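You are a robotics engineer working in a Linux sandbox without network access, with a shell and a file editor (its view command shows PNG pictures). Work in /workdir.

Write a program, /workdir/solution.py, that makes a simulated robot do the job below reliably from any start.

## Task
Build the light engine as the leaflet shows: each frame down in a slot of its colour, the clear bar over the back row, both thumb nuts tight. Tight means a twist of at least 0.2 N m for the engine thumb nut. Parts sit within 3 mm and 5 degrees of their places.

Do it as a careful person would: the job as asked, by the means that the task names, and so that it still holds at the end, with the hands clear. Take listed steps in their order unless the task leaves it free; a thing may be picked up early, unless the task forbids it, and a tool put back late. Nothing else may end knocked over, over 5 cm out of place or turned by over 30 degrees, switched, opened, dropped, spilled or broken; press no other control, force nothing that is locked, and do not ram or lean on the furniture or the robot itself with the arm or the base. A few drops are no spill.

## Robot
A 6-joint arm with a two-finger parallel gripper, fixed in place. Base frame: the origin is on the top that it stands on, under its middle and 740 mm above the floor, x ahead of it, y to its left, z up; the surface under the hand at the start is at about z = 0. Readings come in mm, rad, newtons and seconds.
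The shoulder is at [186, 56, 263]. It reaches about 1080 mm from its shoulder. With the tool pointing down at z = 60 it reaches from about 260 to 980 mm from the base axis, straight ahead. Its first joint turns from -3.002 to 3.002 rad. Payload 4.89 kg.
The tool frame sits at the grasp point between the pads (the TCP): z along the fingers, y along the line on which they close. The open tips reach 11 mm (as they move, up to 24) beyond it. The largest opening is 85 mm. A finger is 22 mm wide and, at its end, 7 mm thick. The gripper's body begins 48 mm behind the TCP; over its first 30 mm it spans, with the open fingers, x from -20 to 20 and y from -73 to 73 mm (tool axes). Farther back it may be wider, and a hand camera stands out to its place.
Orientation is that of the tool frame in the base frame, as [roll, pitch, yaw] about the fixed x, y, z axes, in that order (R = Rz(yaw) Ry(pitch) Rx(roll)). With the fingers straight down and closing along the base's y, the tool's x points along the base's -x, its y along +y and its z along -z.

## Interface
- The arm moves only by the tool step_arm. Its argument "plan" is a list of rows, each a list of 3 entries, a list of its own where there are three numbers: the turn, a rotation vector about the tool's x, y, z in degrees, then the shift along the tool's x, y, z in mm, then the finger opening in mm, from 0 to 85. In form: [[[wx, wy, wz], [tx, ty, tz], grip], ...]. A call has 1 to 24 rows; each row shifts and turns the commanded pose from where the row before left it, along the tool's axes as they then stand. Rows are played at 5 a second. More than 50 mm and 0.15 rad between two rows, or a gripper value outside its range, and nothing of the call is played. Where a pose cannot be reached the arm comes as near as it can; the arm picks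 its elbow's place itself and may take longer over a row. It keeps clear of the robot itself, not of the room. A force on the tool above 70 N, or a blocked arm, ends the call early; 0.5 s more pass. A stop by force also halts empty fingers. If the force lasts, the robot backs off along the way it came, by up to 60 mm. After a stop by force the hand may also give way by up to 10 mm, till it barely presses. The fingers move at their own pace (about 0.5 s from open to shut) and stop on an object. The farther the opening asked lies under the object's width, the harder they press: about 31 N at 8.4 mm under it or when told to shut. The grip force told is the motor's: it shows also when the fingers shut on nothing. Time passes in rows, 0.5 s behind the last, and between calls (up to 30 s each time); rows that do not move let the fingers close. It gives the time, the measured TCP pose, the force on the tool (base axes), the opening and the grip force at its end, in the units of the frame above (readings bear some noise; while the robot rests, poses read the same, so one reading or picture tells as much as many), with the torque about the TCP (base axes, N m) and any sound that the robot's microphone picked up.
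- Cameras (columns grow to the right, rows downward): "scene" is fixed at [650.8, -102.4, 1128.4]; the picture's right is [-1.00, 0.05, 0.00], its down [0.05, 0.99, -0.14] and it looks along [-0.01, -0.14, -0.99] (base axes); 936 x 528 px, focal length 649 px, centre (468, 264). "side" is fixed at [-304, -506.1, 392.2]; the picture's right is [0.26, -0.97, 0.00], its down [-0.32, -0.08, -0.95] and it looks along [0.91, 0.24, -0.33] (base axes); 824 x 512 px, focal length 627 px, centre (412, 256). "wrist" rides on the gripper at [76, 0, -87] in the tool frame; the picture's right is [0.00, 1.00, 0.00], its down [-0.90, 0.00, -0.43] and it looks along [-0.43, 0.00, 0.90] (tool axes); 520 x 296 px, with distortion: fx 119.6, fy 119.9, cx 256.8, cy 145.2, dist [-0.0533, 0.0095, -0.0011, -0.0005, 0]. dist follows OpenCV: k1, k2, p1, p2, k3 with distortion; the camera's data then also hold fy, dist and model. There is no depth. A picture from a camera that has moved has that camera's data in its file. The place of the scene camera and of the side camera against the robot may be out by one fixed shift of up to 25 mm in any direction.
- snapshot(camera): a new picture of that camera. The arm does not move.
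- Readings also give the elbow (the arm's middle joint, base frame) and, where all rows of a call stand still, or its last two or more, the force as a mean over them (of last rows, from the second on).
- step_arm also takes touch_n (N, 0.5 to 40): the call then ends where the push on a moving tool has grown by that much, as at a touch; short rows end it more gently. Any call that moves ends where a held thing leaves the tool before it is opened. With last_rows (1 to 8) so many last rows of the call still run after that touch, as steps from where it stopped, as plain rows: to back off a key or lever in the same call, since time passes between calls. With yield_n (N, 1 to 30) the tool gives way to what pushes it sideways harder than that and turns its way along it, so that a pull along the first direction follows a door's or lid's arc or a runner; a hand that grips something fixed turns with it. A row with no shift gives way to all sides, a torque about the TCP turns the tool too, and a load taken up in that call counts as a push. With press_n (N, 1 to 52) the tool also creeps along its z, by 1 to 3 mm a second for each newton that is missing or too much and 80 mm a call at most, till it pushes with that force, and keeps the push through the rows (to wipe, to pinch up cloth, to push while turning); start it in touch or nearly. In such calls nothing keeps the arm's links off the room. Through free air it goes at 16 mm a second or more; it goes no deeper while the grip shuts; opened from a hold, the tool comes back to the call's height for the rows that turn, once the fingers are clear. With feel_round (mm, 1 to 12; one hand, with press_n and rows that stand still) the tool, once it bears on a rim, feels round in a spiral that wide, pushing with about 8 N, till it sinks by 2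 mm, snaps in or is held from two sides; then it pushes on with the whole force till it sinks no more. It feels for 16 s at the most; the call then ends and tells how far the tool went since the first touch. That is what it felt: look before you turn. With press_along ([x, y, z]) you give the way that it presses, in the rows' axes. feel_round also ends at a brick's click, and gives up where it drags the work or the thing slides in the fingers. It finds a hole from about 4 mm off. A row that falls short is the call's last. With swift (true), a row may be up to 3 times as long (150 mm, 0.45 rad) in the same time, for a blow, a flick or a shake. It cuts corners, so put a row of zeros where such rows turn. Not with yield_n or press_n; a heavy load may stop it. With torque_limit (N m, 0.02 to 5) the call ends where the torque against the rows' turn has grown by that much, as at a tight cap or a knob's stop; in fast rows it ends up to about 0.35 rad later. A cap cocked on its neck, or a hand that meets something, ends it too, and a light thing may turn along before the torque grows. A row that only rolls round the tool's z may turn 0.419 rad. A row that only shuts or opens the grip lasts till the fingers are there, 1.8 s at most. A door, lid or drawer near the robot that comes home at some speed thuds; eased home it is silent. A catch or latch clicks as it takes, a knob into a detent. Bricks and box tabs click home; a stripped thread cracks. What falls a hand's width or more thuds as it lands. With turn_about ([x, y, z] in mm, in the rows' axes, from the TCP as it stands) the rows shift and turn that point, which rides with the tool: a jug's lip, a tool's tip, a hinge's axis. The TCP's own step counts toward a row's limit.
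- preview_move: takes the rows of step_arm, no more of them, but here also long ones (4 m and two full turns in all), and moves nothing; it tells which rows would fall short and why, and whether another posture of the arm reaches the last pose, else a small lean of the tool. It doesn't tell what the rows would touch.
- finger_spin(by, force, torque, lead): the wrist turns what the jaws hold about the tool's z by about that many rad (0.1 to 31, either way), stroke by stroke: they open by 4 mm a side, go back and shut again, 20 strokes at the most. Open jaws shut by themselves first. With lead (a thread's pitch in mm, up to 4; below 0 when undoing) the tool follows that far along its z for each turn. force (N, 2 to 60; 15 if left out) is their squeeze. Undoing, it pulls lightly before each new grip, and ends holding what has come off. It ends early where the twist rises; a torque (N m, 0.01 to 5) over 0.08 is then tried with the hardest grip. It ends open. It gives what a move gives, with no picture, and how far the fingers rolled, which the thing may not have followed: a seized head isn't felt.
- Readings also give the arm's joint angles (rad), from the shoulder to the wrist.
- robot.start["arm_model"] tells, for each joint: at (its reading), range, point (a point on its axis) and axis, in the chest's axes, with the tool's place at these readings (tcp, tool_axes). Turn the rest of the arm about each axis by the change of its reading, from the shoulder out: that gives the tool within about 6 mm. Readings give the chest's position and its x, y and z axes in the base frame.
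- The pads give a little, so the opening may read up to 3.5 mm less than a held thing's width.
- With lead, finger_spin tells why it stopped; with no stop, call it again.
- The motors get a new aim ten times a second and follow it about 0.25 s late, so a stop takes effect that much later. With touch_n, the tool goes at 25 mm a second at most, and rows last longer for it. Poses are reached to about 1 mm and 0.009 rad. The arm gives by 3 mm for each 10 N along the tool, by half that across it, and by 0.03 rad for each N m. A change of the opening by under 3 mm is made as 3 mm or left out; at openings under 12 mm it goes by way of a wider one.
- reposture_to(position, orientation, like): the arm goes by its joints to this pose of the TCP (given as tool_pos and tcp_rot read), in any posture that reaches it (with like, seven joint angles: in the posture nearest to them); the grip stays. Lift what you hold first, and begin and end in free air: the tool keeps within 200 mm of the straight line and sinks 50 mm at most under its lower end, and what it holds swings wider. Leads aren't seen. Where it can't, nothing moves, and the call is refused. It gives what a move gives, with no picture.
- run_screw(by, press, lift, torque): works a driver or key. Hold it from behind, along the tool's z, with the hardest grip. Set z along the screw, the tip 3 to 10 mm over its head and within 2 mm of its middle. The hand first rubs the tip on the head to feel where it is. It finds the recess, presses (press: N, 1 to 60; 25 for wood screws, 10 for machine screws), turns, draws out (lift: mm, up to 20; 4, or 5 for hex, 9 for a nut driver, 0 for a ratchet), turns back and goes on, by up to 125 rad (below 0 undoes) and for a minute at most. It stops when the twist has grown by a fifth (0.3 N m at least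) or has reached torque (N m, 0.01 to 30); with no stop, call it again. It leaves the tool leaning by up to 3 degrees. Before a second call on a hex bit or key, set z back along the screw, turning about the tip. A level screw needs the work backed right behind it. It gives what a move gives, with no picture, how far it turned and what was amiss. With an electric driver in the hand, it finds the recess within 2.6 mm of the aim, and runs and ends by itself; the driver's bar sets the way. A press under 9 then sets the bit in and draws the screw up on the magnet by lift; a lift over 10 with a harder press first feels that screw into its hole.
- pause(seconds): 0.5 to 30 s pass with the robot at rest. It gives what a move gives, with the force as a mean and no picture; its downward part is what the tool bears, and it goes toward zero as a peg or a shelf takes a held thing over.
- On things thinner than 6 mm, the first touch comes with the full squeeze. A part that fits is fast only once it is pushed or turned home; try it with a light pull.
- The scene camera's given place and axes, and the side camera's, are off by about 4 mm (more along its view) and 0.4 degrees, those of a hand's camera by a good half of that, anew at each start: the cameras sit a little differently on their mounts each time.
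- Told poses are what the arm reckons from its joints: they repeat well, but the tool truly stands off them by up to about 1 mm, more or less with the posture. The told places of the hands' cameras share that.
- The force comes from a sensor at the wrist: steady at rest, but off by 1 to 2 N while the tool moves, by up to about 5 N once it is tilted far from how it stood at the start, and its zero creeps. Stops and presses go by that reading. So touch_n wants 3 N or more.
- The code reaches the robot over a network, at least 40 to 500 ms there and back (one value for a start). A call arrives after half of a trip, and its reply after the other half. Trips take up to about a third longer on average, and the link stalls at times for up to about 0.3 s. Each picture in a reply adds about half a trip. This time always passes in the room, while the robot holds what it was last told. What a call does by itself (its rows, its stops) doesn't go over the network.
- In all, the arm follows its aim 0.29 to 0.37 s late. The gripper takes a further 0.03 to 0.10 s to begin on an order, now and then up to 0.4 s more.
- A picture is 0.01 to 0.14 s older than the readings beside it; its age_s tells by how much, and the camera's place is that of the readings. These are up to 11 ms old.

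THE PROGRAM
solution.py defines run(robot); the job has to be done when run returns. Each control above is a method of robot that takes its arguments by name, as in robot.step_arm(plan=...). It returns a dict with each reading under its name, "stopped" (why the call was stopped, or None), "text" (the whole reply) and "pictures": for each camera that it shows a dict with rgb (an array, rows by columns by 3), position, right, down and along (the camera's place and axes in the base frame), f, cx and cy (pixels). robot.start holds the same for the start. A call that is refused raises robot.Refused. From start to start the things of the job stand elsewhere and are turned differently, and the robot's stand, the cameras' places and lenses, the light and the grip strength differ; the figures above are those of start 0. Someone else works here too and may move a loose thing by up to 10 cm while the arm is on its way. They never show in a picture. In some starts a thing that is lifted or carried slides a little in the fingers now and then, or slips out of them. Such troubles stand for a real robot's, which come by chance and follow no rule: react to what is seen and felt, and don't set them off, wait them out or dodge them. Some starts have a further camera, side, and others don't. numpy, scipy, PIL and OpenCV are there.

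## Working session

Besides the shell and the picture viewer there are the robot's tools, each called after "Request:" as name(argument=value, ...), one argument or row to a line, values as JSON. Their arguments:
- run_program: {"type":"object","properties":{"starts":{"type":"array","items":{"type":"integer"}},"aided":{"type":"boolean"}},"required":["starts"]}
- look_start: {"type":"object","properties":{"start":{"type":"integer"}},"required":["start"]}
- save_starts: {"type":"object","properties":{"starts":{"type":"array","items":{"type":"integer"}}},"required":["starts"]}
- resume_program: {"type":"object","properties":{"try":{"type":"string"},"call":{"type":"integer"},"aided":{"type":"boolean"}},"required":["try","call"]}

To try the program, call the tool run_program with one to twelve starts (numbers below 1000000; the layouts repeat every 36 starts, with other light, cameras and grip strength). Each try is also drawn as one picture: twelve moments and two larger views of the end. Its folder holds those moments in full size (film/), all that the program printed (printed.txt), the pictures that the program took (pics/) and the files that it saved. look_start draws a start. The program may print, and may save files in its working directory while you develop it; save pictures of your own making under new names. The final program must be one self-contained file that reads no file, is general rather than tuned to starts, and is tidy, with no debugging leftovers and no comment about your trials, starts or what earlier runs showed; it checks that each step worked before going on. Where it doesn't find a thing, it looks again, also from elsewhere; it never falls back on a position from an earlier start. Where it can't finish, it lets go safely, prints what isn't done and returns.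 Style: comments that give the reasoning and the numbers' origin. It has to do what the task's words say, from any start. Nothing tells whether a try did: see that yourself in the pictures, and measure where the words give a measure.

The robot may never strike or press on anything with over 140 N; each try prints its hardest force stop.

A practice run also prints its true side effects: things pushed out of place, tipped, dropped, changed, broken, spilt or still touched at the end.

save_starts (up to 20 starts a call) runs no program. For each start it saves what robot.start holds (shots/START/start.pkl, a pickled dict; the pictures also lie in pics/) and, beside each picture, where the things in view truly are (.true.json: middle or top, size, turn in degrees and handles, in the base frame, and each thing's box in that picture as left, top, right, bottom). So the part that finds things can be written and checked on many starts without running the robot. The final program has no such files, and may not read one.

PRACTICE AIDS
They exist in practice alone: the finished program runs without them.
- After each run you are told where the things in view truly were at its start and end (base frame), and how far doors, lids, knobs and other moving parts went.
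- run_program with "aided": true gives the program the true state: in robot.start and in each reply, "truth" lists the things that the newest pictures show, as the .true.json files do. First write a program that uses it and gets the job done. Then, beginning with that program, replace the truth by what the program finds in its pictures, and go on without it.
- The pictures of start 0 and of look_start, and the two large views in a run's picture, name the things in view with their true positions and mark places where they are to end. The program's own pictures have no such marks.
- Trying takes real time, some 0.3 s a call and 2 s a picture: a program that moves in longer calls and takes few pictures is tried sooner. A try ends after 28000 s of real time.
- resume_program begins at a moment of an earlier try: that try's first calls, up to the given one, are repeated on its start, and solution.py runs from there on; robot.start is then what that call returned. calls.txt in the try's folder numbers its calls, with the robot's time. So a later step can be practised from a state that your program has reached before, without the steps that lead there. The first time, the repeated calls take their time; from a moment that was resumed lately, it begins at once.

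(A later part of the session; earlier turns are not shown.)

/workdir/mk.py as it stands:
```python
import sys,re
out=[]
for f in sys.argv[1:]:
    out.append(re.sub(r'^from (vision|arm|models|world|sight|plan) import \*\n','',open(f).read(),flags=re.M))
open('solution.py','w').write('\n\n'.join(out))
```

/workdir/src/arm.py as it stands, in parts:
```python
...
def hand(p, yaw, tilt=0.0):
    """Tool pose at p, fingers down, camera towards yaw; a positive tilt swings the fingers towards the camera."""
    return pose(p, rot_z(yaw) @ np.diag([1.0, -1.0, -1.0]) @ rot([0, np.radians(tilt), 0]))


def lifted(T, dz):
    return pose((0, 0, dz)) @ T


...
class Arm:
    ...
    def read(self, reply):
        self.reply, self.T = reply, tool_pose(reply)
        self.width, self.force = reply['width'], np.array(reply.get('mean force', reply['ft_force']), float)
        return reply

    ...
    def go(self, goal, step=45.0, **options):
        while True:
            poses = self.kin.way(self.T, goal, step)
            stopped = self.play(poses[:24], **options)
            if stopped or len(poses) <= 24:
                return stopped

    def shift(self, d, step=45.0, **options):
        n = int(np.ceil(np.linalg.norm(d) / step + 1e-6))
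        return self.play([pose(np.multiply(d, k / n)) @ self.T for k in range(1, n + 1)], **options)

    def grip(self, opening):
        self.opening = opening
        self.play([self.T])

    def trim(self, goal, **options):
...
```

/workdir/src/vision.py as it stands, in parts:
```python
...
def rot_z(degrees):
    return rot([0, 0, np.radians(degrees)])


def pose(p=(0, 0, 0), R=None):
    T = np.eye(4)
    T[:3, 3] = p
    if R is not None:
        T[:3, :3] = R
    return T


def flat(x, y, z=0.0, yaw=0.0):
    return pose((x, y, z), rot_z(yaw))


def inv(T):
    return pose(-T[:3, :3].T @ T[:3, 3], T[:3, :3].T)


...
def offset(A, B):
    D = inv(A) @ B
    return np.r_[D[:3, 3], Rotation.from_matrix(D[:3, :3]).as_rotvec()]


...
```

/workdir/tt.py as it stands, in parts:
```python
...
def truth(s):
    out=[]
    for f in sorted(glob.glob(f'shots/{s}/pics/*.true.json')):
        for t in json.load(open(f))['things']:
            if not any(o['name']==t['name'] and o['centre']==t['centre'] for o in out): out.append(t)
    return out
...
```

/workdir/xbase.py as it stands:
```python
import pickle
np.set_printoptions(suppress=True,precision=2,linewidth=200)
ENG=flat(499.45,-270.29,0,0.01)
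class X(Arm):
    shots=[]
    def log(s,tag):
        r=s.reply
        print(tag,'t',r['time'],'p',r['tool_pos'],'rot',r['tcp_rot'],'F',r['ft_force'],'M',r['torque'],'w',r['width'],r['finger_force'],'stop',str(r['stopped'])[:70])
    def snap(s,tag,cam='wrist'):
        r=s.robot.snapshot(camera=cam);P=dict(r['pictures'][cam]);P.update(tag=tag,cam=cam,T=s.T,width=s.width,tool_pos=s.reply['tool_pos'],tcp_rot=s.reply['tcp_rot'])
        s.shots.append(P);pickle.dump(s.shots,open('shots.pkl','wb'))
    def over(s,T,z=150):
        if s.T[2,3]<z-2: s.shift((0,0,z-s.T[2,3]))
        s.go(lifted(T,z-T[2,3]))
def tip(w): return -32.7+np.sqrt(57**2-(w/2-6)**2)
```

View /workdir/v/a.png

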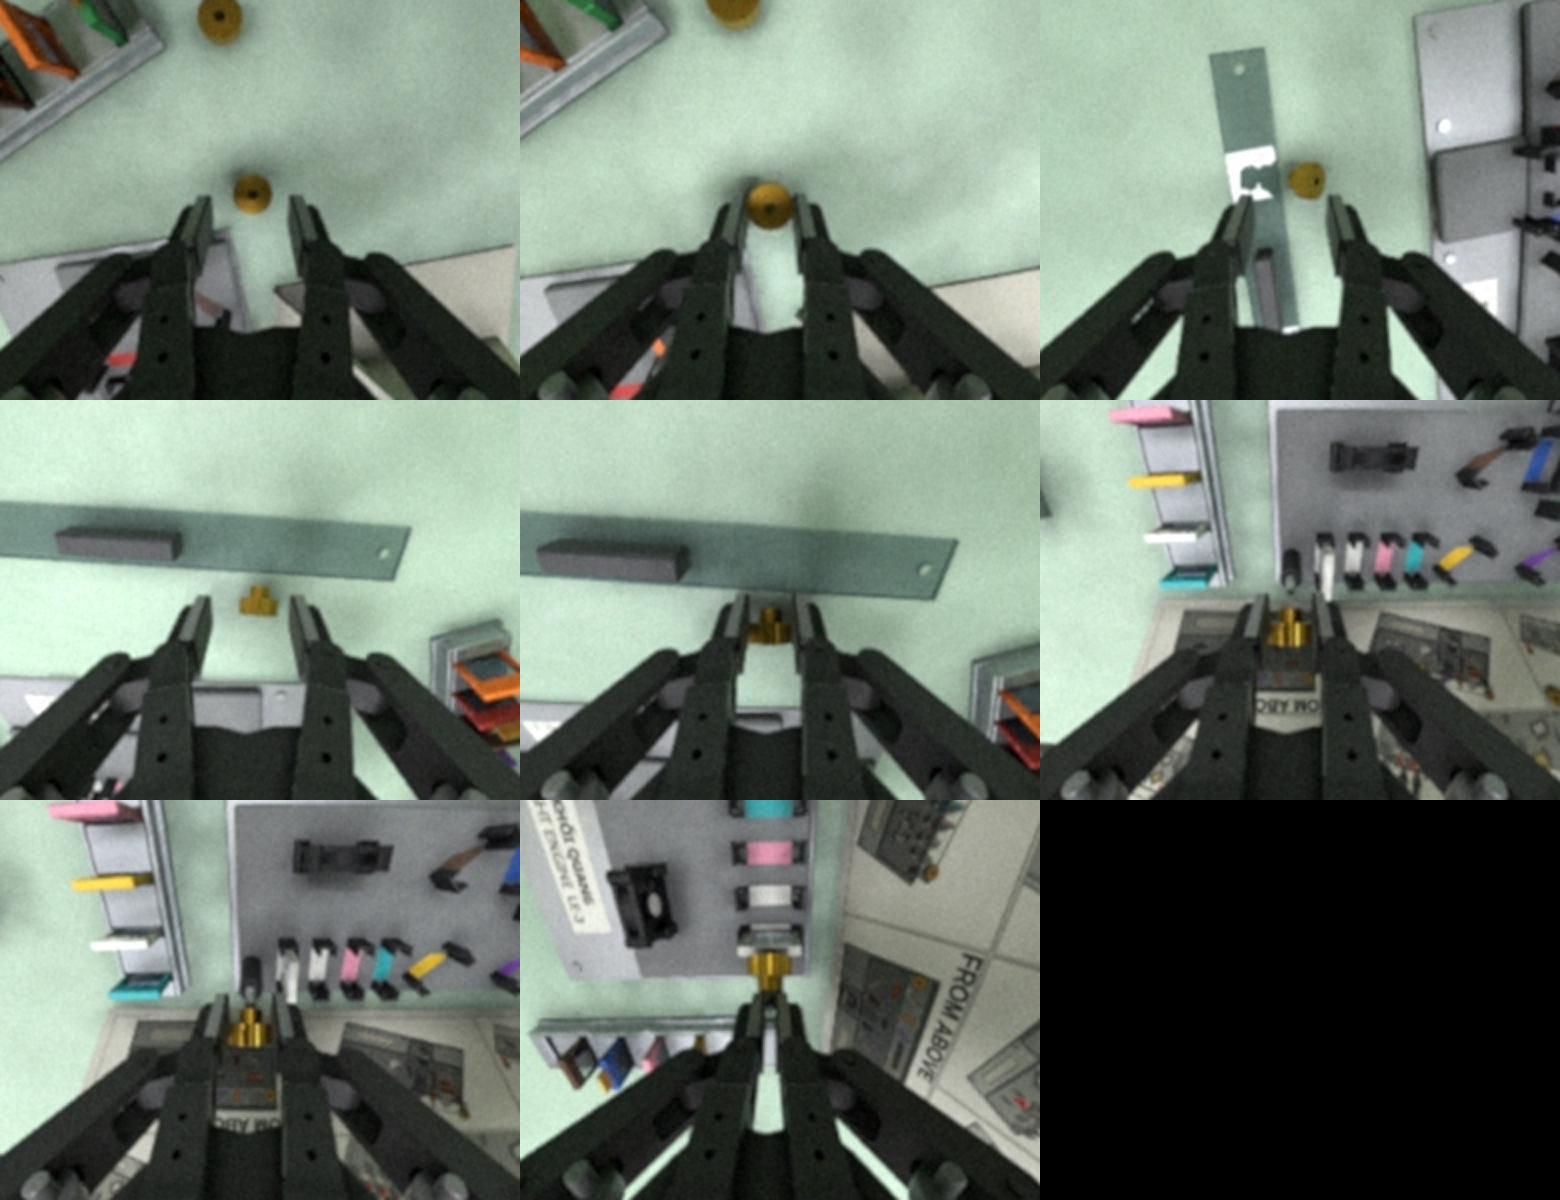

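View /workdir/runs/013_start12/film.png

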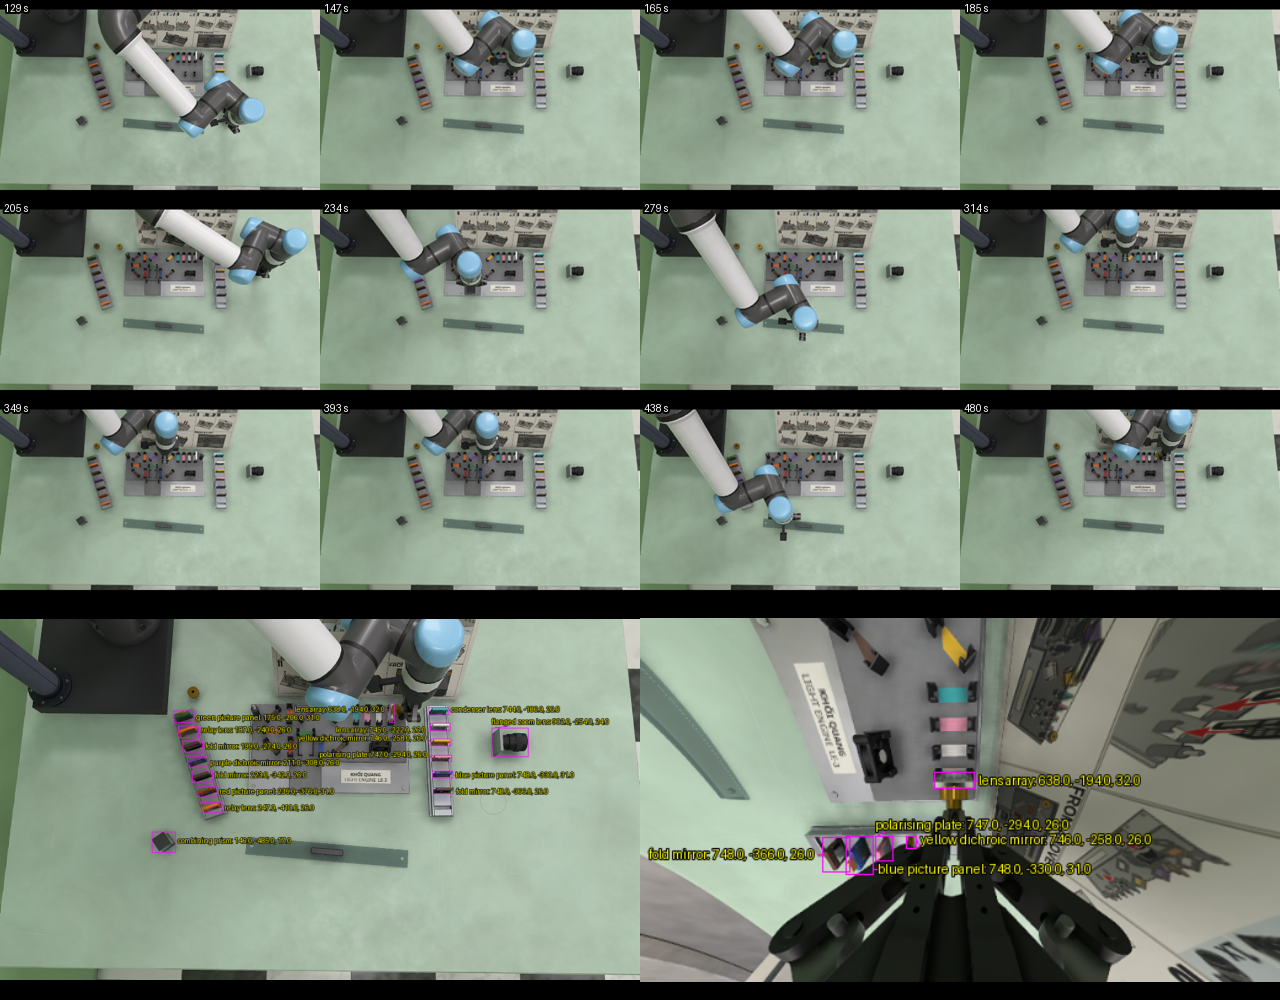

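```bash
cd /workdir && cat x4.py
```

```text
def run(robot):
    a=X(robot); a.opening=0; a.log('start')
    for i in range(12):
        a.shift((0,0,6),2); a.log('up')
        if i in (0,4): a.snap('a'); a.snap('s','side')
        if a.width<3: break
```

```bash
cd /workdir && cat x3.py; ls runs; cat runs/010_start12/printed.txt | cut -c1-200 | head -80
```

```text
RR=flat(745.9,-293.8,0,1.3)
def pick(a,T,op,hold=0):
    a.grip(op); a.over(T,140); a.go(lifted(T,25)); a.trim(lifted(T,25)); a.snap('prepick'); a.go(T,5,touch_n=5); a.trim(T); a.log('at')
    a.grip(hold); a.log('gripped'); a.snap('gripped'); a.shift((0,0,20),5); a.log('lifted'); a.shift((0,0,80))
def trial(a,T,entry,offs,shots=True):
    for d in offs:
        G=T@pose((d[0],d[1],0),rot_z(d[2]))
        H=lifted(G,entry+4)
        a.go(H); a.trim(H); e=offset(T,a.T)
        if shots and d is offs[0]: a.snap('hover %s'%(d,))
        print(d,'err',e[:2],np.degrees(e[3:]),end=' ')
        for k in range(5):
            z=a.T[2,3]
            a.shift((0,0,T[2,3]-3-z),1.5,touch_n=6)
            print('|',offset(T,a.T)[:3].round(1),a.force,end=' ')
            if a.T[2,3]-T[2,3]<1 or z-a.T[2,3]<0.3: break
        print()
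        if d is not offs[-1]: a.shift((0,0,H[2,3]-a.T[2,3]),5)
def run(robot):
    a=X(robot)
    a.go(hand((456,-400,300),180))
    T=RR@hand((0,-108,57),-90); pick(a,T,46)
    T=ENG@hand((138,76,63),180); a.over(T,140)
    trial(a,T,21,[(0,0,0),(2,0,0),(-2,0,0),(3,0,0),(0,2,0),(0,-2,0),(0,3,0),(2,2,0),(0,0,4),(0,0,0)])
    a.grip(44); a.log('released'); a.shift((0,0,25),10)
    T=flat(760.9,-472.2,0,17.8)@hand((0,0,40-12+tip(12)),0+180); pick(a,T,24)
    T=ENG@hand((113,0,52-12+tip(12)),0); a.over(T,140)
    T=ENG@hand((113,0,52-12+tip(12)),180); a.over(T,140)
    trial(a,T,18,[(0,0,0),(2,0,0),(-2,0,0),(0,2,0),(0,-2,0),(0,0,0)])
    a.grip(20); a.log('released'); a.shift((0,0,25),10); a.snap('after')
    T=flat(901.3,-253.6,0,90.5)@hand((0,2,24-8+tip(36)),90); pick(a,T,54)
    T=ENG@hand((-52,-36-28+2,36-8+tip(36)),90); a.over(T,140)
    trial(a,T,21,[(0,0,0),(2,0,0),(-2,0,0),(0,2,0),(0,-2,0),(0,0,0)])
    a.grip(48); a.log('released'); a.shift((0,0,45),10); a.snap('after')
    T=flat(496.6,-501.2,0,-4.14)@hand((0,0,6+tip(12)),180); pick(a,T,26)
    T=ENG@hand((0,76,52.5+6+tip(12)),180); a.over(T,140)
    trial(a,T,19,[(0,0,0),(1,0,0),(-1,0,0),(2,0,0),(-2,0,0),(0,1,0),(0,-1,0),(0,2,0),(0,-2,0),(0,0,.5),(0,0,-.5),(0,0,0)])
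    a.grip(24); a.log('released'); a.shift((0,0,45),10); a.snap('after')
    T=hand((295.5,-144.3,9+tip(24)),-90); pick(a,T,42)
    T=ENG@hand((164,76,56.5+9+tip(24)),-90); a.over(T,150)
    H=lifted(T,20); a.go(H); a.trim(H); a.snap('nuthover'); a.log('hover')
    a.shift((0,0,-20),1,touch_n=5); a.log('touch'); a.snap('nuton')
    r=a.read(robot.finger_spin(by=6.28,force=15,lead=1.0)); print(r['text']); a.snap('spun'); a.snap('spun','side')
003_start12
004_start12
005_start12
006_start12
007_start12
008_start12
009_start12
010_start12
011_start12
012_start12
013_start12
at t 12.9 p [747.9, -401.7, 56.6] rot [-3.136, -0.004, -1.543] F [0.5, 0.7, 0.5] M [-0.12, 0.06, 0.01] w 46.1 0.0 stop None
gripped t 15.1 p [748.0, -401.8, 57.0] rot [-3.14, -0.003, -1.543] F [0.5, 0.3, 0.1] M [-0.07, 0.04, 0.01] w 36.0 35.8 stop None
lifted t 17.9 p [748.0, -401.6, 76.8] rot [-3.14, -0.003, -1.543] F [0.1, 0.5, -0.4] M [-0.08, 0.02, -0.02] w 36.0 35.6 stop None
(0, 0, 0) err [-0.46 -0.23] [-0.02  0.   -0.2 ] | [-0.4 -0.2  0. ] [-0.1  0.1  0.9] 
(2, 0, 0) err [ 2.14 -0.03] [-0.09  0.   -0.2 ] | [ 0.5  0.6 -0.1] [3.8 0.5 0.9] 
(-2, 0, 0) err [-2.56  0.27] [ 0.09 -0.   -0.2 ] | [ -2.8   0.3 -20.8] [0.6 0.5 1. ] | [ -2.9   0.3 -20.8] [0.6 0.7 0.9] 
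(3, 0, 0) err [3.44 0.57] [ 0.09 -0.   -0.2 ] | [ 1.8  0.5 -7.8] [4.8 0.1 0.5] | [ 1.7  0.5 -7.6] [4.9 0.2 0.7] 
(0, 2, 0) err [-0.26  2.27] [-0.02  0.29  0.27] | [  0.1   2.1 -19.5] [-0.4  0.1  0.4] | [  0.9   1.6 -19.1] [-0.4  0.2  0.6] | [  0.8   1.6 -19.1] [ 0.4 -0.4  0.7] 
(0, -2, 0) err [-0.36 -1.73] [ 0.03 -0.17  0.1 ] | [ -0.3  -1.7 -20.5] [0.5 1.  0.9] | [ -0.3  -1.8 -20.5] [0.3 1.3 0.9] 
(0, 3, 0) err [-0.16  3.57] [ 0.03 -0.17  0.22] | [ -0.2   3.6 -21.1] [0.3 0.6 0.9] | [ -0.3   3.6 -21.1] [0.2 0.7 0.9] 
(2, 2, 0) err [1.74 2.27] [-0.03  0.29  0.22] | [  1.6   1.2 -17.8] [ 0.6 -1.9  0.8] | [  1.9   1.  -16.4] [ 0.4 -3.1 -1.1] | [ 1.7  0.8 -7.9] [ 0.9 -1.9  1.5] | [ 1.6  0.9 -7.5] [ 0.7 -2.1  1.9] | [ 
(0, 0, 4) err [-0.16 -0.53] [0.03 0.   4.17] | [  0.   -0.7 -20.8] [-0.1  1.1  0.9] | [ -0.1  -0.7 -20.8] [0.1 0.9 0.8] 
(0, 0, 0) err [-0.06 -0.13] [0.02 0.11 0.22] | [  1.2   0.4 -18. ] [-0.3  0.4  0.3] | [  1.4   0.3 -18.1] [-2.1  0.3  2. ] 
released t 114.2 p [637.4, -194.0, 80.8] rot [3.136, 0.003, -3.14] F [0.2, 0.7, 0.6] M [-0.11, 0.02, 0.0] w 44.8 0.1 stop None
at t 127.2 p [760.8, -472.1, 51.8] rot [3.138, 0.003, -2.829] F [0.5, 0.5, 0.7] M [-0.09, 0.07, 0.02] w 23.9 0.0 stop None
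gripped t 128.7 p [760.9, -472.1, 52.0] rot [3.14, 0.003, -2.829] F [0.4, 0.4, 1.2] M [-0.08, 0.04, 0.01] w 12.0 36.0 stop None
lifted t 131.5 p [760.8, -471.8, 72.1] rot [3.14, 0.003, -2.829] F [0.8, 0.3, -0.2] M [-0.05, 0.11, -0.01] w 12.0 36.1 stop None
(0, 0, 0) err [-0.05 -0.03] [ 0.21 -0.   -0.02] | [-0.  -0.2  3.9] [0.2 0.4 0.9] 
(2, 0, 0) err [ 1.85 -0.03] [ 0.21 -0.   -0.02] | [ 1.8 -0.5  3.4] [0.4 0.6 0.6] 
(-2, 0, 0) err [-2.15 -0.03] [-0.32  0.11 -0.02] | [-2.5  0.4  3.6] [0.3 0.6 0.5] 
(0, 2, 0) err [0.45 1.57] [0.21 0.   0.04] | [0.2 1.8 3.7] [0.2 0.7 1. ] 
(0, -2, 0) err [-0.25 -1.73] [-0.32  0.   -0.01] | [-0.4 -2.2  2.8] [0.2 0.7 1. ] 
(0, 0, 0) err [-0.15 -0.13] [ 0.21 -0.   -0.02] | [-0.3 -0.3  3.5] [0.2 0.3 0.7] 
released t 192.6 p [612.7, -270.5, 60.7] rot [-3.138, 0.0, -3.141] F [0.3, 0.6, 0.5] M [-0.09, 0.02, 0.0] w 20.0 0.0 stop None
at t 204.8 p [899.8, -253.6, 38.9] rot [-3.139, 0.002, -3.133] F [-0.1, 0.6, 0.5] M [-0.09, -0.04, 0.01] w 54.0 0.0 stop None
gripped t 207.0 p [899.8, -253.6, 38.9] rot [-3.139, 0.002, -3.133] F [-0.3, 0.5, 0.7] M [-0.07, -0.03, 0.0] w 40.0 35.8 stop None
lifted t 209.7 p [899.8, -253.6, 59.0] rot [-3.139, 0.002, -3.133] F [0.5, 0.6, -2.1] M [-0.09, 0.07, -0.02] w 40.0 35.9 stop None
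(0, 0, 0) err [0.2  0.04] [0.43 0.4  0.28] | [0.1 0.1 3.3] [0.6 1.  0.8] 
(2, 0, 0) err [ 2.4  -0.56] [ 0.21 -0.29 -0.17] | [ 2.  -0.2  3.5] [0.7 0.7 0.6] 
(-2, 0, 0) err [-2.2  -0.36] [-0.21  0.11 -0.06] | [-2.6  0.1  3.2] [-0.1  0.2  0.7] 
(0, 2, 0) err [-0.    2.24] [-0.21  0.06 -0.06] | [0.3 2.5 3.5] [0.4 0.3 1. ] 
(0, -2, 0) err [ 0.4  -1.66] [ 0.26  0.11 -0.17] | [ 1.1 -2.2  3.6] [0.7 0.6 1.2] 
(0, 0, 0) err [-0.2   0.34] [ 0.02 -0.23 -0.12] | [-0.5  0.5  3.2] [0.4 0.3 1. ] 
released t 268.5 p [448.0, -332.7, 47.7] rot [3.142, 0.003, 1.573] F [0.6, 0.3, 1.1] M [-0.05, 0.08, 0.01] w 48.0 0.0 stop None
at t 281.8 p [496.8, -501.7, 30.5] rot [3.14, 0.001, 3.067] F [0.1, 0.3, 0.9] M [-0.04, 0.01, 0.01] w 26.0 0.0 stop None
gripped t 283.4 p [496.8, -501.6, 30.4] rot [3.14, 0.002, 3.074] F [0.4, 0.5, 1.1] M [-0.04, 0.04, 0.0] w 14.0 36.1 stop None
lifted t 286.0 p [496.4, -501.5, 50.1] rot [3.14, 0.002, 3.075] F [0.7, 0.7, -0.5] M [-0.1, 0.09, -0.03] w 14.0 35.3 stop None
(0, 0, 0) err [0.04 0.39] [-0.21  0.   -0.01] | [-0.3  0.3 -0.3] [0.1 0.6 3.1] 
(1, 0, 0) err [1.14 0.49] [ 0.26  0.4  -0.01] | [ 0.6  0.2 -0.2] [-0.1  0.6  1.6] 
(-1, 0, 0) err [-1.06 -0.01] [-0.21 -0.11  0.04] | [ -1.1  -0.  -16.3] [ 0.4  0.7 -0.4] | [-1.  -0.  -0.2] [1.1 0.5 1.3] 
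(2, 0, 0) err [2.14 0.09] [-0.21 -0.11  0.04] | [  1.1  -0.4 -16.4] [ 0.   0.9 -0.4] | [  1.1  -0.5 -15.9] [ 1.7  0.6 -0.2] | [ 1.3 -0.4 -0.1] [0.4 0.7 2.3] 
(-2, 0, 0) err [-2.56  0.59] [ 0.32 -0.29  0.04] | [ -2.4   0.6 -17. ] [0.6 0.7 1.6] | [ -2.7   0.5 -16.9] [0.4 0.  0.9] 
(0, 1, 0) err [0.54 1.49] [ 0.21 -0.17  0.04] | [0.3 1.1 0. ] [-0.6  0.8  2.8] 
(0, -1, 0) err [ 0.14 -1.31] [-0.32 -0.34  0.04] | [-0.2 -0.9  0. ] [0.3 0.1 0.2] 
(0, 2, 0) err [-0.16  2.29] [ 0.21  0.17 -0.02] | [ 0.   2.4 -8.7] [1.1 0.1 1.5] | [ 0.1  2.4 -8.6] [1.  0.5 1.6] 
(0, -2, 0) err [ 0.44 -2.01] [-0.21 -0.    0.04] | [-0.1 -1.6 -8.5] [0.2 0.5 1.4] | [-0.1 -1.6 -8.4] [0.  0.3 1.5] 
(0, 0, 0.5) err [0.04 0.09] [0.32 0.06 0.5 ] | [0.1 0.3 0.5] [1.2 0.  1.7] 
(0, 0, -0.5) err [ 0.44 -0.11] [-0.09  0.12 -0.71] | [ 0.6 -0.   0.6] [-0.1  0.9  2.2] 
(0, 0, 0) err [0.34 0.19] [ 0.03  0.23 -0.2 ] | [-0.7 -0.1  0.5] [0.  0.  2.1] 
released t 396.1 p [500.3, -194.4, 82.4] rot [-3.141, -0.002, -3.138] F [0.4, 0.3, 1.0] M [-0.06, 0.06, 0.02] w 23.9 0.0 stop None
at t 413.6 p [295.4, -143.9, 58.8] rot [3.138, 0.0, -1.567] F [0.6, 0.3, 0.9] M [-0.06, 0.07, 0.0] w 42.0 0.0 stop None
gripped t 415.3 p [295.4, -143.9, 58.7] rot [3.138, 0.0, -1.567] F [0.5, 0.2, 1.0] M [-0.05, 0.06, 0.0] w 0.0 26.4 stop None
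lifted t 418.0 p [295.3, -143.7, 78.4] rot [3.138, -0.002, -1.567] F [0.9, 0.5, 0.0] M [-0.09, 0.12, -0.03] w 0.0 26.6 stop None
hover t 424.9 p [663.9, -194.1, 109.7] rot [-3.136, 0.0, -1.567] F [0.6, 0.6, 0.8] M [-0.1, 0.08, 0.01] w 0.0 26.4 stop None
touch t 430.7 p [663.7, -194.4, 93.6] rot [-3.136, 0.0, -1.567] F [0.8, 0.7, 1.8] M [-0.11, 0.07, 0.01] w 0.0 26.8 stop stopped in row 20: the force on the tool changed by as much as was ask
time: 433.9
tool_pos: [663.7, -194.3, 93.6]
tcp_rot: [-3.136, 0.0, -1.567]
ft_force: [0.6, 0.9, 1.2]
mean force: [0.54, 0.95, 1.32]
torque: [-0.12, 0.08, 0.0]
width: 0.0
finger_force: 26.4
joint angles: [-0.525, 0.604, 0.0, 1.754, 2.363, 1.569, -2.1]
elbow: [272.9, -115.0, 613.1]
chest position: [0.2, -0.1, 263.0]
chest axes: [[1.0, 0.0, 0.0], [0.0, 1.0, 0.0], [0.0, 0.0, 1.0]]
fingers rolled: 0.0
strokes: 0
stopped: the jaws are shut, and hold nothing
```

```bash
cd /workdir && cat > x6.py <<'EOF'
def pick(a,T,op,hold=0):
    a.grip(op); a.over(T,140); a.go(lifted(T,25)); a.trim(lifted(T,25)); a.snap('prepick'); a.go(T,5,touch_n=5); a.trim(T)
    a.grip(hold); a.log('gripped'); a.snap('gripped'); a.shift((0,0,20),5); a.shift((0,0,80),20); a.log('up')
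    return a.width>5
def trial(a,T,entry,offs,shots=True):
    for d in offs:
        G=T@pose((d[0],d[1],0),rot_z(d[2]))
        H=lifted(G,entry+4)
        a.go(H); a.trim(H); e=offset(T,a.T)
        if a.width<5: print('lost'); return
        if shots and d is offs[0]: a.snap('hover %s'%(d,))
        print(d,'err',e[:2],np.degrees(e[3:]),end=' ')
        for k in range(3):
            z=a.T[2,3]
            a.shift((0,0,T[2,3]-3-z),1.5,touch_n=8)
            print('|',offset(T,a.T)[:3].round(1),a.force,end=' ')
            if a.T[2,3]-T[2,3]<1 or z-a.T[2,3]<0.3: break
        print()
        if d is not offs[-1]: a.shift((0,0,H[2,3]-a.T[2,3]),5)
def short(r): return {k:v for k,v in r.items() if k not in ('text','joint angles','elbow','chest position','chest axes','pictures')}
def run(robot):
    a=X(robot)
    a.go(hand((456,-400,300),180))
    T=flat(760.9,-472.2,0,17.8)@hand((0,0,40-12+tip(12)),0+180)
    if pick(a,T,24):
        T=ENG@hand((113,0,52-12+tip(12)),180); a.over(T,140)
        trial(a,T,18,[(0,0,0),(1.5,0,0),(0,-1.5,0),(0,0,0)])
        a.grip(20); a.log('released'); a.shift((0,0,25),10); a.snap('after')
    T=flat(901.3,-253.6,0,90.5)@hand((0,2,24-8+tip(36)),90)
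    if pick(a,T,54):
        T=ENG@hand((-52,-36-28+2,36-8+tip(36)),90); a.over(T,140)
        trial(a,T,21,[(0,0,0),(1.5,0,0),(0,-1.5,0),(0,0,0)])
        a.grip(48); a.log('released'); a.shift((0,0,45),10); a.snap('after')
    T=flat(496.6,-501.2,0,-4.14)@hand((0,0,6+tip(12)),180)
    if not pick(a,T,26): return
    T=ENG@hand((0,76,52.5+6+tip(12)),180); a.over(T,140)
    trial(a,T,19,[(0,0,0)])
    a.grip(24); a.log('released'); a.shift((0,0,45),10); a.snap('after')
    G=hand((0,0,11),0,15)@pose((0,0,-tip(24)))
    if not pick(a,flat(295.5,-144.3,0,170)@G,42): return
    T=flat(420,-470,0,170)@G; a.over(T,130); a.go(lifted(T,5)); a.shift((0,0,-8),1,touch_n=4); a.log('down'); p=(a.T@inv(G))[:3,3]; a.grip(40); a.shift((0,0,30),10); a.snap('nut')
    if not pick(a,hand((p[0],p[1],9+tip(24)),-90),42): return
    T=ENG@hand((164,76,56.5+9+tip(24)),-90); a.over(T,150)
    H=lifted(T,20); a.go(H); a.trim(H); a.snap('nuthover'); a.log('hover')
    a.shift((0,0,-20),1,touch_n=5); a.log('touch'); a.snap('nuton')
    for i in range(8):
        r=a.read(robot.finger_spin(by=12.5,force=15,lead=1.0,torque=0.3)); print(short(r)); a.snap('spun')
        if r['stopped']: break
    a.snap('spun','side')
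EOF
python3 mk.py src/vision.py src/arm.py xbase.py x6.py
```

```text
(no output)
```

Request:
run_program(
  starts=[12],
)

```text
start 12: the program ran to its end; ended at 142 s after 76 calls; force stops 0; side effects: none; picture: runs/014_start12/film.png
truly, at the start (base frame, mm): relay lens middle [247.0, -410.0, 26.0], turned 20.0 degrees; red picture panel middle [235.0, -376.0, 31.0], turned 20.0 degrees; fold mirror middle [223.0, -342.0, 26.0], turned 20.0 degrees; purple dichroic mirror middle [211.0, -308.0, 26.0], turned 20.0 degrees; fold mirror middle [199.0, -274.0, 26.0], turned 20.0 degrees; relay lens middle [187.0, -240.0, 26.0], turned 20.0 degrees; green picture panel middle [175.0, -206.0, 31.0], turned 20.0 degrees; lens array middle [749.0, -402.0, 26.0], turned 1.0 degrees; fold mirror middle [748.0, -366.0, 26.0], turned 1.0 degrees; blue picture panel middle [748.0, -330.0, 31.0], turned 1.0 degrees; polarising plate middle [747.0, -294.0, 26.0], turned 1.0 degrees; yellow dichroic mirror middle [746.0, -258.0, 26.0], turned 1.0 degrees; lens array middle [745.0, -222.0, 26.0], turned 1.0 degrees; condenser lens middle [744.0, -186.0, 26.0], turned 1.0 degrees; combining prism middle [146.0, -485.0, 17.0], turned 37.0 degrees; flanged zoom lens middle [902.0, -254.0, 24.0], turned 91.0 degrees
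truly, at the end (base frame, mm): relay lens middle [247.0, -410.0, 26.0], turned 20.0 degrees; red picture panel middle [235.0, -376.0, 31.0], turned 20.0 degrees; fold mirror middle [223.0, -342.0, 26.0], turned 20.0 degrees; purple dichroic mirror middle [211.0, -308.0, 26.0], turned 20.0 degrees; fold mirror middle [199.0, -274.0, 26.0], turned 20.0 degrees; relay lens middle [187.0, -240.0, 26.0], turned 20.0 degrees; green picture panel middle [175.0, -206.0, 31.0], turned 20.0 degrees; lens array middle [749.0, -402.0, 26.0], turned 1.0 degrees; fold mirror middle [748.0, -366.0, 26.0], turned 1.0 degrees; blue picture panel middle [748.0, -330.0, 31.0], turned 1.0 degrees; polarising plate middle [747.0, -294.0, 26.0], turned 1.0 degrees; yellow dichroic mirror middle [746.0, -258.0, 26.0], turned 1.0 degrees; lens array middle [745.0, -222.0, 26.0], turned 1.0 degrees; condenser lens middle [744.0, -186.0, 26.0], turned 1.0 degrees; combining prism middle [146.0, -485.0, 17.0], turned 37.0 degrees; flanged zoom lens middle [448.0, -334.0, 36.0], turned 0.0 degrees
gripped t 13.8 p [760.8, -472.1, 52.9] rot [-3.14, -0.003, -2.834] F [-0.1, 0.9, 0.4] M [-0.14, -0.01, 0.01] w 12.0 35.9 stop None
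up t 18.5 p [761.0, -471.8, 153.3] rot [-3.14, -0.003, -2.834] F [0.1, 0.6, -0.7] M [-0.09, 0.01, 0.0] w 12.0 35.7 stop None
(0, 0, 0) err [ 0.15 -0.03] [-0.21  0.23 -0.2 ] | [-0.2 -0.1 -0.6] [0.2 0.2 1.4] 
(1.5, 0, 0) err [ 1.75 -0.23] [-0.21  0.23 -0.2 ] | [ 0.7  0.4 -0.9] [3.3 0.  6. ] 
(0, -1.5, 0) err [ 0.05 -1.53] [-0.21 -0.29  0.27] | [ -0.1  -0.7 -15.3] [0.1 1.5 0.9] | [ -0.1  -0.8 -15.3] [0.  1.4 1.6] 
(0, 0, 0) err [-0.45  0.07] [ 0.44  0.17 -0.2 ] | [ 0.3 -0.  -0.7] [0.1 0.6 1.7] 
released t 54.3 p [612.2, -270.3, 65.0] rot [-3.136, -0.003, -3.138] F [0.0, 0.6, 0.8] M [-0.1, -0.01, 0.0] w 20.0 0.0 stop None
gripped t 72.0 p [899.4, -253.3, 39.1] rot [3.136, 0.005, -3.131] F [0.0, 1.1, 0.8] M [-0.13, -0.03, 0.0] w 40.0 35.4 stop None
up t 76.9 p [899.2, -253.3, 139.6] rot [3.138, -0.002, -3.131] F [0.3, 0.5, -1.6] M [-0.08, 0.05, -0.02] w 40.0 36.4 stop None
(0, 0, 0) err [ 0.4  -0.06] [ 0.21 -0.11 -0.  ] | [ 0.3  0.3 -0.3] [-1.1  0.9  5. ] 
(1.5, 0, 0) err [ 1.6  -0.26] [ 0.09  0.4  -0.  ] | [ 1.2 -0.1 -0.2] [ 0.2 -0.8  0.9] 
(0, -1.5, 0) err [ 0.1  -1.76] [-0.03  0.   -0.  ] | [  0.1  -0.4 -17.6] [3.9 1.2 0. ] | [ 0.4 -0.3 -2.4] [ 4.8 -0.2 -2.8] | [-0.  -0.3 -0.5] [4.  0.6 0.6] 
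(0, 0, 0) err [0.3  0.14] [ 0.09  0.11 -0.12] | [ 0.1  0.1 -0.3] [0.3 1.3 1.3] 
released t 121.2 p [447.6, -332.2, 51.2] rot [3.14, 0.0, 1.572] F [0.1, 1.1, 1.0] M [-0.15, 0.0, 0.01] w 48.9 0.1 stop None
gripped t 137.0 p [496.4, -500.9, 30.8] rot [3.14, 0.0, 3.067] F [0.5, 0.7, 0.8] M [-0.13, 0.03, 0.02] w 14.0 35.4 stop None
up t 141.6 p [496.2, -501.2, 130.5] rot [3.14, 0.0, 3.067] F [0.7, 0.7, -0.4] M [-0.11, 0.09, -0.01] w 0.0 29.1 stop None
```

```bash
cd /workdir && python3 - <<'EOF'
s=open('x6.py').read()
i=s.index("    T=flat(760.9"); j=s.index("    T=flat(496.6")
open('x7.py','w').write(s[:i]+s[j:])
EOF
python3 mk.py src/vision.py src/arm.py xbase.py x7.py
```

```text
(no output)
```

Request:
run_program(
  starts=[12],
)

```text
start 12: the program ran to its end; ended at 82 s after 47 calls; force stops 0; side effects: none; picture: runs/015_start12/film.png
truly, at the start (base frame, mm): relay lens middle [247.0, -410.0, 26.0], turned 20.0 degrees; red picture panel middle [235.0, -376.0, 31.0], turned 20.0 degrees; fold mirror middle [223.0, -342.0, 26.0], turned 20.0 degrees; purple dichroic mirror middle [211.0, -308.0, 26.0], turned 20.0 degrees; fold mirror middle [199.0, -274.0, 26.0], turned 20.0 degrees; relay lens middle [187.0, -240.0, 26.0], turned 20.0 degrees; green picture panel middle [175.0, -206.0, 31.0], turned 20.0 degrees; lens array middle [749.0, -402.0, 26.0], turned 1.0 degrees; fold mirror middle [748.0, -366.0, 26.0], turned 1.0 degrees; blue picture panel middle [748.0, -330.0, 31.0], turned 1.0 degrees; polarising plate middle [747.0, -294.0, 26.0], turned 1.0 degrees; yellow dichroic mirror middle [746.0, -258.0, 26.0], turned 1.0 degrees; lens array middle [745.0, -222.0, 26.0], turned 1.0 degrees; condenser lens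 middle [744.0, -186.0, 26.0], turned 1.0 degrees; combining prism middle [146.0, -485.0, 17.0], turned 37.0 degrees; flanged zoom lens middle [902.0, -254.0, 24.0], turned 91.0 degrees
truly, at the end (base frame, mm): relay lens middle [247.0, -410.0, 26.0], turned 20.0 degrees; red picture panel middle [235.0, -376.0, 31.0], turned 20.0 degrees; fold mirror middle [223.0, -342.0, 26.0], turned 20.0 degrees; purple dichroic mirror middle [211.0, -308.0, 26.0], turned 20.0 degrees; fold mirror middle [199.0, -274.0, 26.0], turned 20.0 degrees; relay lens middle [187.0, -240.0, 26.0], turned 20.0 degrees; green picture panel middle [175.0, -206.0, 31.0], turned 20.0 degrees; lens array middle [749.0, -402.0, 26.0], turned 1.0 degrees; fold mirror middle [748.0, -366.0, 26.0], turned 1.0 degrees; blue picture panel middle [748.0, -330.0, 31.0], turned 1.0 degrees; polarising plate middle [747.0, -294.0, 26.0], turned 1.0 degrees; yellow dichroic mirror middle [746.0, -258.0, 26.0], turned 1.0 degrees; lens array middle [745.0, -222.0, 26.0], turned 1.0 degrees; condenser lens middle [744.0, -186.0, 26.0], turned 1.0 degrees; combining prism middle [146.0, -485.0, 17.0], turned 37.0 degrees; flanged zoom lens middle [902.0, -254.0, 24.0], turned 91.0 degrees
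gripped t 14.5 p [497.0, -501.3, 29.9] rot [-3.135, 0.002, 3.074] F [0.3, 0.4, 0.7] M [-0.09, 0.05, 0.0] w 14.0 35.6 stop None
up t 19.5 p [497.3, -501.6, 130.0] rot [-3.142, 0.002, 3.073] F [0.0, 0.6, -0.9] M [-0.09, -0.01, -0.01] w 14.0 36.0 stop None
(0, 0, 0) err [ 0.14 -0.01] [0.09 0.   0.04] | [0.1 0.1 0.4] [0.1 0.6 1. ] 
released t 31.9 p [499.3, -194.2, 82.4] rot [-3.14, 0.002, 3.141] F [0.5, 0.4, 0.7] M [-0.04, 0.05, 0.01] w 23.9 0.0 stop None
gripped t 47.8 p [301.8, -145.3, 34.1] rot [3.141, -0.262, 2.968] F [0.4, 0.7, 0.0] M [-0.09, 0.06, 0.05] w 26.0 35.9 stop None
up t 52.6 p [302.0, -145.7, 134.6] rot [3.141, -0.262, 2.968] F [-0.3, 0.5, -1.5] M [-0.08, -0.01, 0.03] w 26.0 35.7 stop None
down t 60.1 p [426.0, -470.9, 30.8] rot [3.141, -0.262, 2.968] F [0.3, 0.8, -0.3] M [-0.12, 0.05, 0.06] w 0.0 26.8 stop None
gripped t 77.5 p [419.9, -469.6, 31.9] rot [-3.136, 0.003, -1.569] F [-0.1, 0.7, 0.6] M [-0.11, -0.01, 0.01] w 0.0 29.1 stop None
up t 82.3 p [419.8, -469.8, 132.6] rot [-3.136, 0.003, -1.569] F [0.7, 0.7, -0.3] M [-0.1, 0.08, -0.01] w 0.0 29.0 stop None
```

View /workdir/runs/015_start12/film.png

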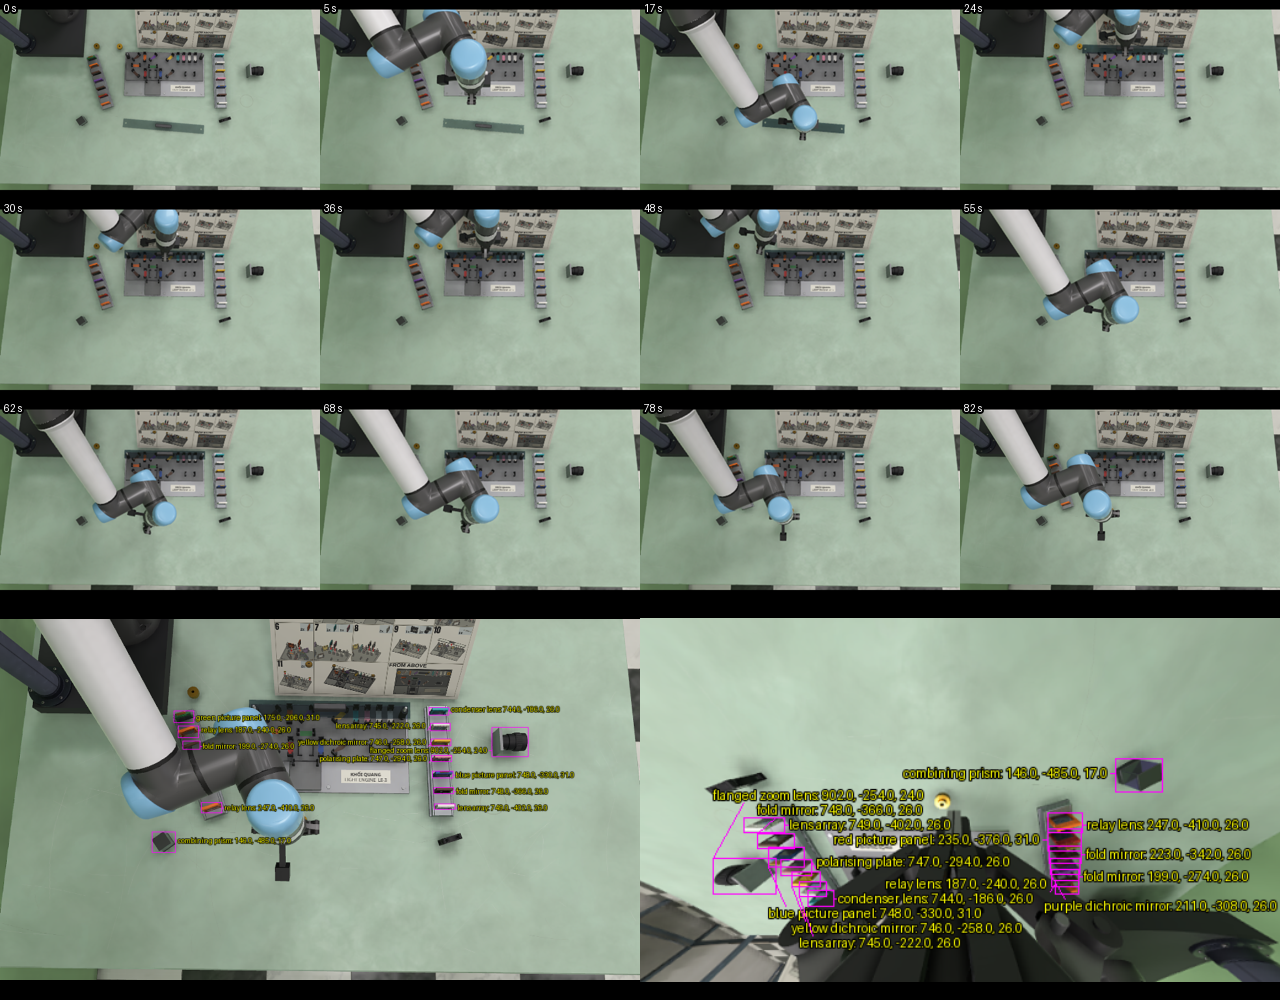

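```bash
cd /workdir && cat runs/015_start12/calls.txt | tail -25; ls runs/015_start12 runs/015_start12/pics | head -60
```

```text
23 40.9 s step_arm
24 42.3 s step_arm
25 43.6 s step_arm
26 44.1 s snapshot
27 46.4 s step_arm
28 47.8 s step_arm
29 48.2 s snapshot
30 50.5 s step_arm
31 52.6 s step_arm
32 55.4 s step_arm
33 57.2 s step_arm
34 60.1 s step_arm
35 61.6 s step_arm
36 63.6 s step_arm
37 64.0 s snapshot
38 66.1 s step_arm
39 67.6 s step_arm
40 71.4 s step_arm
41 72.9 s step_arm
42 73.3 s snapshot
43 75.8 s step_arm
44 77.5 s step_arm
45 77.9 s snapshot
46 80.2 s step_arm
47 82.3 s step_arm
runs/015_start12:
calls.txt
film
film.png
pics
printed.txt
shots.pkl
solution.py

runs/015_start12/pics:
000_scene.json
000_scene.png
000_side.json
000_side.png
000_wrist.json
000_wrist.png
008_wrist.json
008_wrist.png
011_wrist.json
011_wrist.png
019_wrist.json
019_wrist.png
024_wrist.json
024_wrist.png
033_wrist.json
033_wrist.png
037_wrist.json
037_wrist.png
047_wrist.json
047_wrist.png
054_wrist.json
054_wrist.png
057_wrist.json
057_wrist.png
```

```bash
cd /workdir && python3 - <<'EOF'
s=open('x7.py').read()
i=s.index("    a.go(hand((456"); j=s.index("    T=flat(420,-470")
open('x8.py','w').write(s[:i]+"    a.opening=0; a.log('start'); G=hand((0,0,11),0,15)@pose((0,0,-tip(24)))\n"+s[j:].replace("a.over(T,130);","a.over(T,130); a.log('over');").replace("a.go(lifted(T,5));","a.go(lifted(T,5)); a.log('low');"))
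EOF
python3 mk.py src/vision.py src/arm.py xbase.py x8.py
```

```text
(no output)
```

Request:
resume_program(
  try="015_start12",
  call=31,
)

```text
start 12: the program ran to its end; ended at 85 s after 18 calls; force stops 0; side effects: none; picture: runs/016_start12/film.png
truly, at the start (base frame, mm): relay lens middle [247.0, -410.0, 26.0], turned 20.0 degrees; red picture panel middle [235.0, -376.0, 31.0], turned 20.0 degrees; fold mirror middle [223.0, -342.0, 26.0], turned 20.0 degrees; purple dichroic mirror middle [211.0, -308.0, 26.0], turned 20.0 degrees; fold mirror middle [199.0, -274.0, 26.0], turned 20.0 degrees; relay lens middle [187.0, -240.0, 26.0], turned 20.0 degrees; green picture panel middle [175.0, -206.0, 31.0], turned 20.0 degrees; lens array middle [749.0, -402.0, 26.0], turned 1.0 degrees; fold mirror middle [748.0, -366.0, 26.0], turned 1.0 degrees; blue picture panel middle [748.0, -330.0, 31.0], turned 1.0 degrees; polarising plate middle [747.0, -294.0, 26.0], turned 1.0 degrees; yellow dichroic mirror middle [746.0, -258.0, 26.0], turned 1.0 degrees; lens array middle [745.0, -222.0, 26.0], turned 1.0 degrees; condenser lens middle [744.0, -186.0, 26.0], turned 1.0 degrees; combining prism middle [146.0, -485.0, 17.0], turned 37.0 degrees; flanged zoom lens middle [902.0, -254.0, 24.0], turned 91.0 degrees
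truly, at the end (base frame, mm): relay lens middle [247.0, -410.0, 26.0], turned 20.0 degrees; red picture panel middle [235.0, -376.0, 31.0], turned 20.0 degrees; fold mirror middle [223.0, -342.0, 26.0], turned 20.0 degrees; purple dichroic mirror middle [211.0, -308.0, 26.0], turned 20.0 degrees; fold mirror middle [199.0, -274.0, 26.0], turned 20.0 degrees; relay lens middle [187.0, -240.0, 26.0], turned 20.0 degrees; green picture panel middle [175.0, -206.0, 31.0], turned 20.0 degrees; lens array middle [749.0, -402.0, 26.0], turned 1.0 degrees; fold mirror middle [748.0, -366.0, 26.0], turned 1.0 degrees; blue picture panel middle [748.0, -330.0, 31.0], turned 1.0 degrees; polarising plate middle [747.0, -294.0, 26.0], turned 1.0 degrees; yellow dichroic mirror middle [746.0, -258.0, 26.0], turned 1.0 degrees; lens array middle [745.0, -222.0, 26.0], turned 1.0 degrees; condenser lens middle [744.0, -186.0, 26.0], turned 1.0 degrees; combining prism middle [146.0, -485.0, 17.0], turned 37.0 degrees; flanged zoom lens middle [902.0, -254.0, 24.0], turned 91.0 degrees
start t 52.6 p [302.0, -145.6, 134.5] rot [3.142, -0.262, 2.969] F [-0.3, 0.5, -1.5] M [-0.08, -0.01, 0.03] w 26.0 35.7 stop None
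over t 55.4 p [425.6, -471.4, 129.1] rot [3.142, -0.262, 2.969] F [0.4, 0.8, -0.8] M [-0.13, 0.08, 0.04] w 0.0 27.2 stop stopped in row 8: the held thing left the tool; the commanded pose is 
low t 57.0 p [426.0, -470.5, 39.5] rot [3.142, -0.262, 2.969] F [0.6, 1.1, -0.1] M [-0.15, 0.08, 0.06] w 0.0 26.9 stop None
down t 59.9 p [426.1, -470.7, 31.1] rot [3.142, -0.262, 2.969] F [0.8, 0.9, -0.1] M [-0.11, 0.11, 0.04] w 0.0 27.2 stop None
gripped t 79.5 p [419.9, -469.3, 32.6] rot [3.141, 0.005, -1.571] F [-0.2, 0.6, 0.4] M [-0.08, -0.03, 0.0] w 0.0 28.9 stop None
up t 84.4 p [419.7, -469.1, 133.3] rot [3.141, 0.004, -1.571] F [0.4, 0.4, 0.2] M [-0.06, 0.05, -0.01] w 0.0 28.8 stop None
```

```bash
cd /workdir && cat tt.py && python3 -c "
from tt import *
for a,b in ((0,36),(1,37),(2,38)):
    A,B=truth(a),truth(b)
    print(str(A)[:300]);print(str(B)[:300])
"; python3 mk.py src/vision.py src/arm.py xbase.py x7.py
```

```text
import json,glob,pickle,numpy as np
def truth(s):
    out=[]
    for f in sorted(glob.glob(f'shots/{s}/pics/*.true.json')):
        for t in json.load(open(f))['things']:
            if not any(o['name']==t['name'] and o['centre']==t['centre'] for o in out): out.append(t)
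    return out
def starts(): return sorted(int(p.split('/')[1]) for p in glob.glob('shots/*'))
def start(s): return pickle.load(open(f'shots/{s}/start.pkl','rb'))
[{'name': 'relay lens', 'centre': [878.0, -212.0, 26.0], 'size': [36.0, 6.0, 40.0], 'yaw': -176.0, 'tilt': 0, 'foot_top_z': [6.0, 46.0], 'box': [321, 291, 346, 298]}, {'name': 'red picture panel', 'centre': [880.0, -248.0, 31.0], 'size': [36.0, 6.0, 50.0], 'yaw': -176.0, 'tilt': 0, 'foot_top_z': [6.
[{'name': 'relay lens', 'centre': [878.0, -213.0, 26.0], 'size': [36.0, 6.0, 40.0], 'yaw': -176.0, 'tilt': 0, 'foot_top_z': [6.0, 46.0], 'box': [405, 362, 419, 377]}, {'name': 'red picture panel', 'centre': [880.0, -249.0, 31.0], 'size': [36.0, 6.0, 50.0], 'yaw': -176.0, 'tilt': 0, 'foot_top_z': [6.
[{'name': 'relay lens', 'centre': [331.0, -393.0, 26.0], 'size': [36.0, 6.0, 40.0], 'yaw': -2.0, 'tilt': 0, 'foot_top_z': [6.0, 46.0], 'box': [282, 316, 307, 326]}, {'name': 'red picture panel', 'centre': [332.0, -357.0, 31.0], 'size': [36.0, 6.0, 50.0], 'yaw': -2.0, 'tilt': 0, 'foot_top_z': [6.0, 5
[{'name': 'relay lens', 'centre': [331.0, -393.0, 26.0], 'size': [36.0, 6.0, 40.0], 'yaw': -2.0, 'tilt': 0, 'foot_top_z': [6.0, 46.0], 'box': [572, 190, 586, 199]}, {'name': 'red picture panel', 'centre': [333.0, -357.0, 31.0], 'size': [36.0, 6.0, 50.0], 'yaw': -2.0, 'tilt': 0, 'foot_top_z': [6.0, 5
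[{'name': 'relay lens', 'centre': [859.0, -237.0, 26.0], 'size': [36.0, 6.0, 40.0], 'yaw': -167.0, 'tilt': 0, 'foot_top_z': [6.0, 46.0], 'box': [351, 316, 372, 331]}, {'name': 'red picture panel', 'centre': [866.0, -272.0, 31.0], 'size': [36.0, 6.0, 50.0], 'yaw': -167.0, 'tilt': 0, 'foot_top_z': [6.
[{'name': 'relay lens', 'centre': [859.0, -237.0, 26.0], 'size': [36.0, 6.0, 40.0], 'yaw': -167.0, 'tilt': 0, 'foot_top_z': [6.0, 46.0], 'box': [301, 311, 326, 323]}, {'name': 'red picture panel', 'centre': [866.0, -272.0, 31.0], 'size': [36.0, 6.0, 50.0], 'yaw': -167.0, 'tilt': 0, 'foot_top_z': [6.
```

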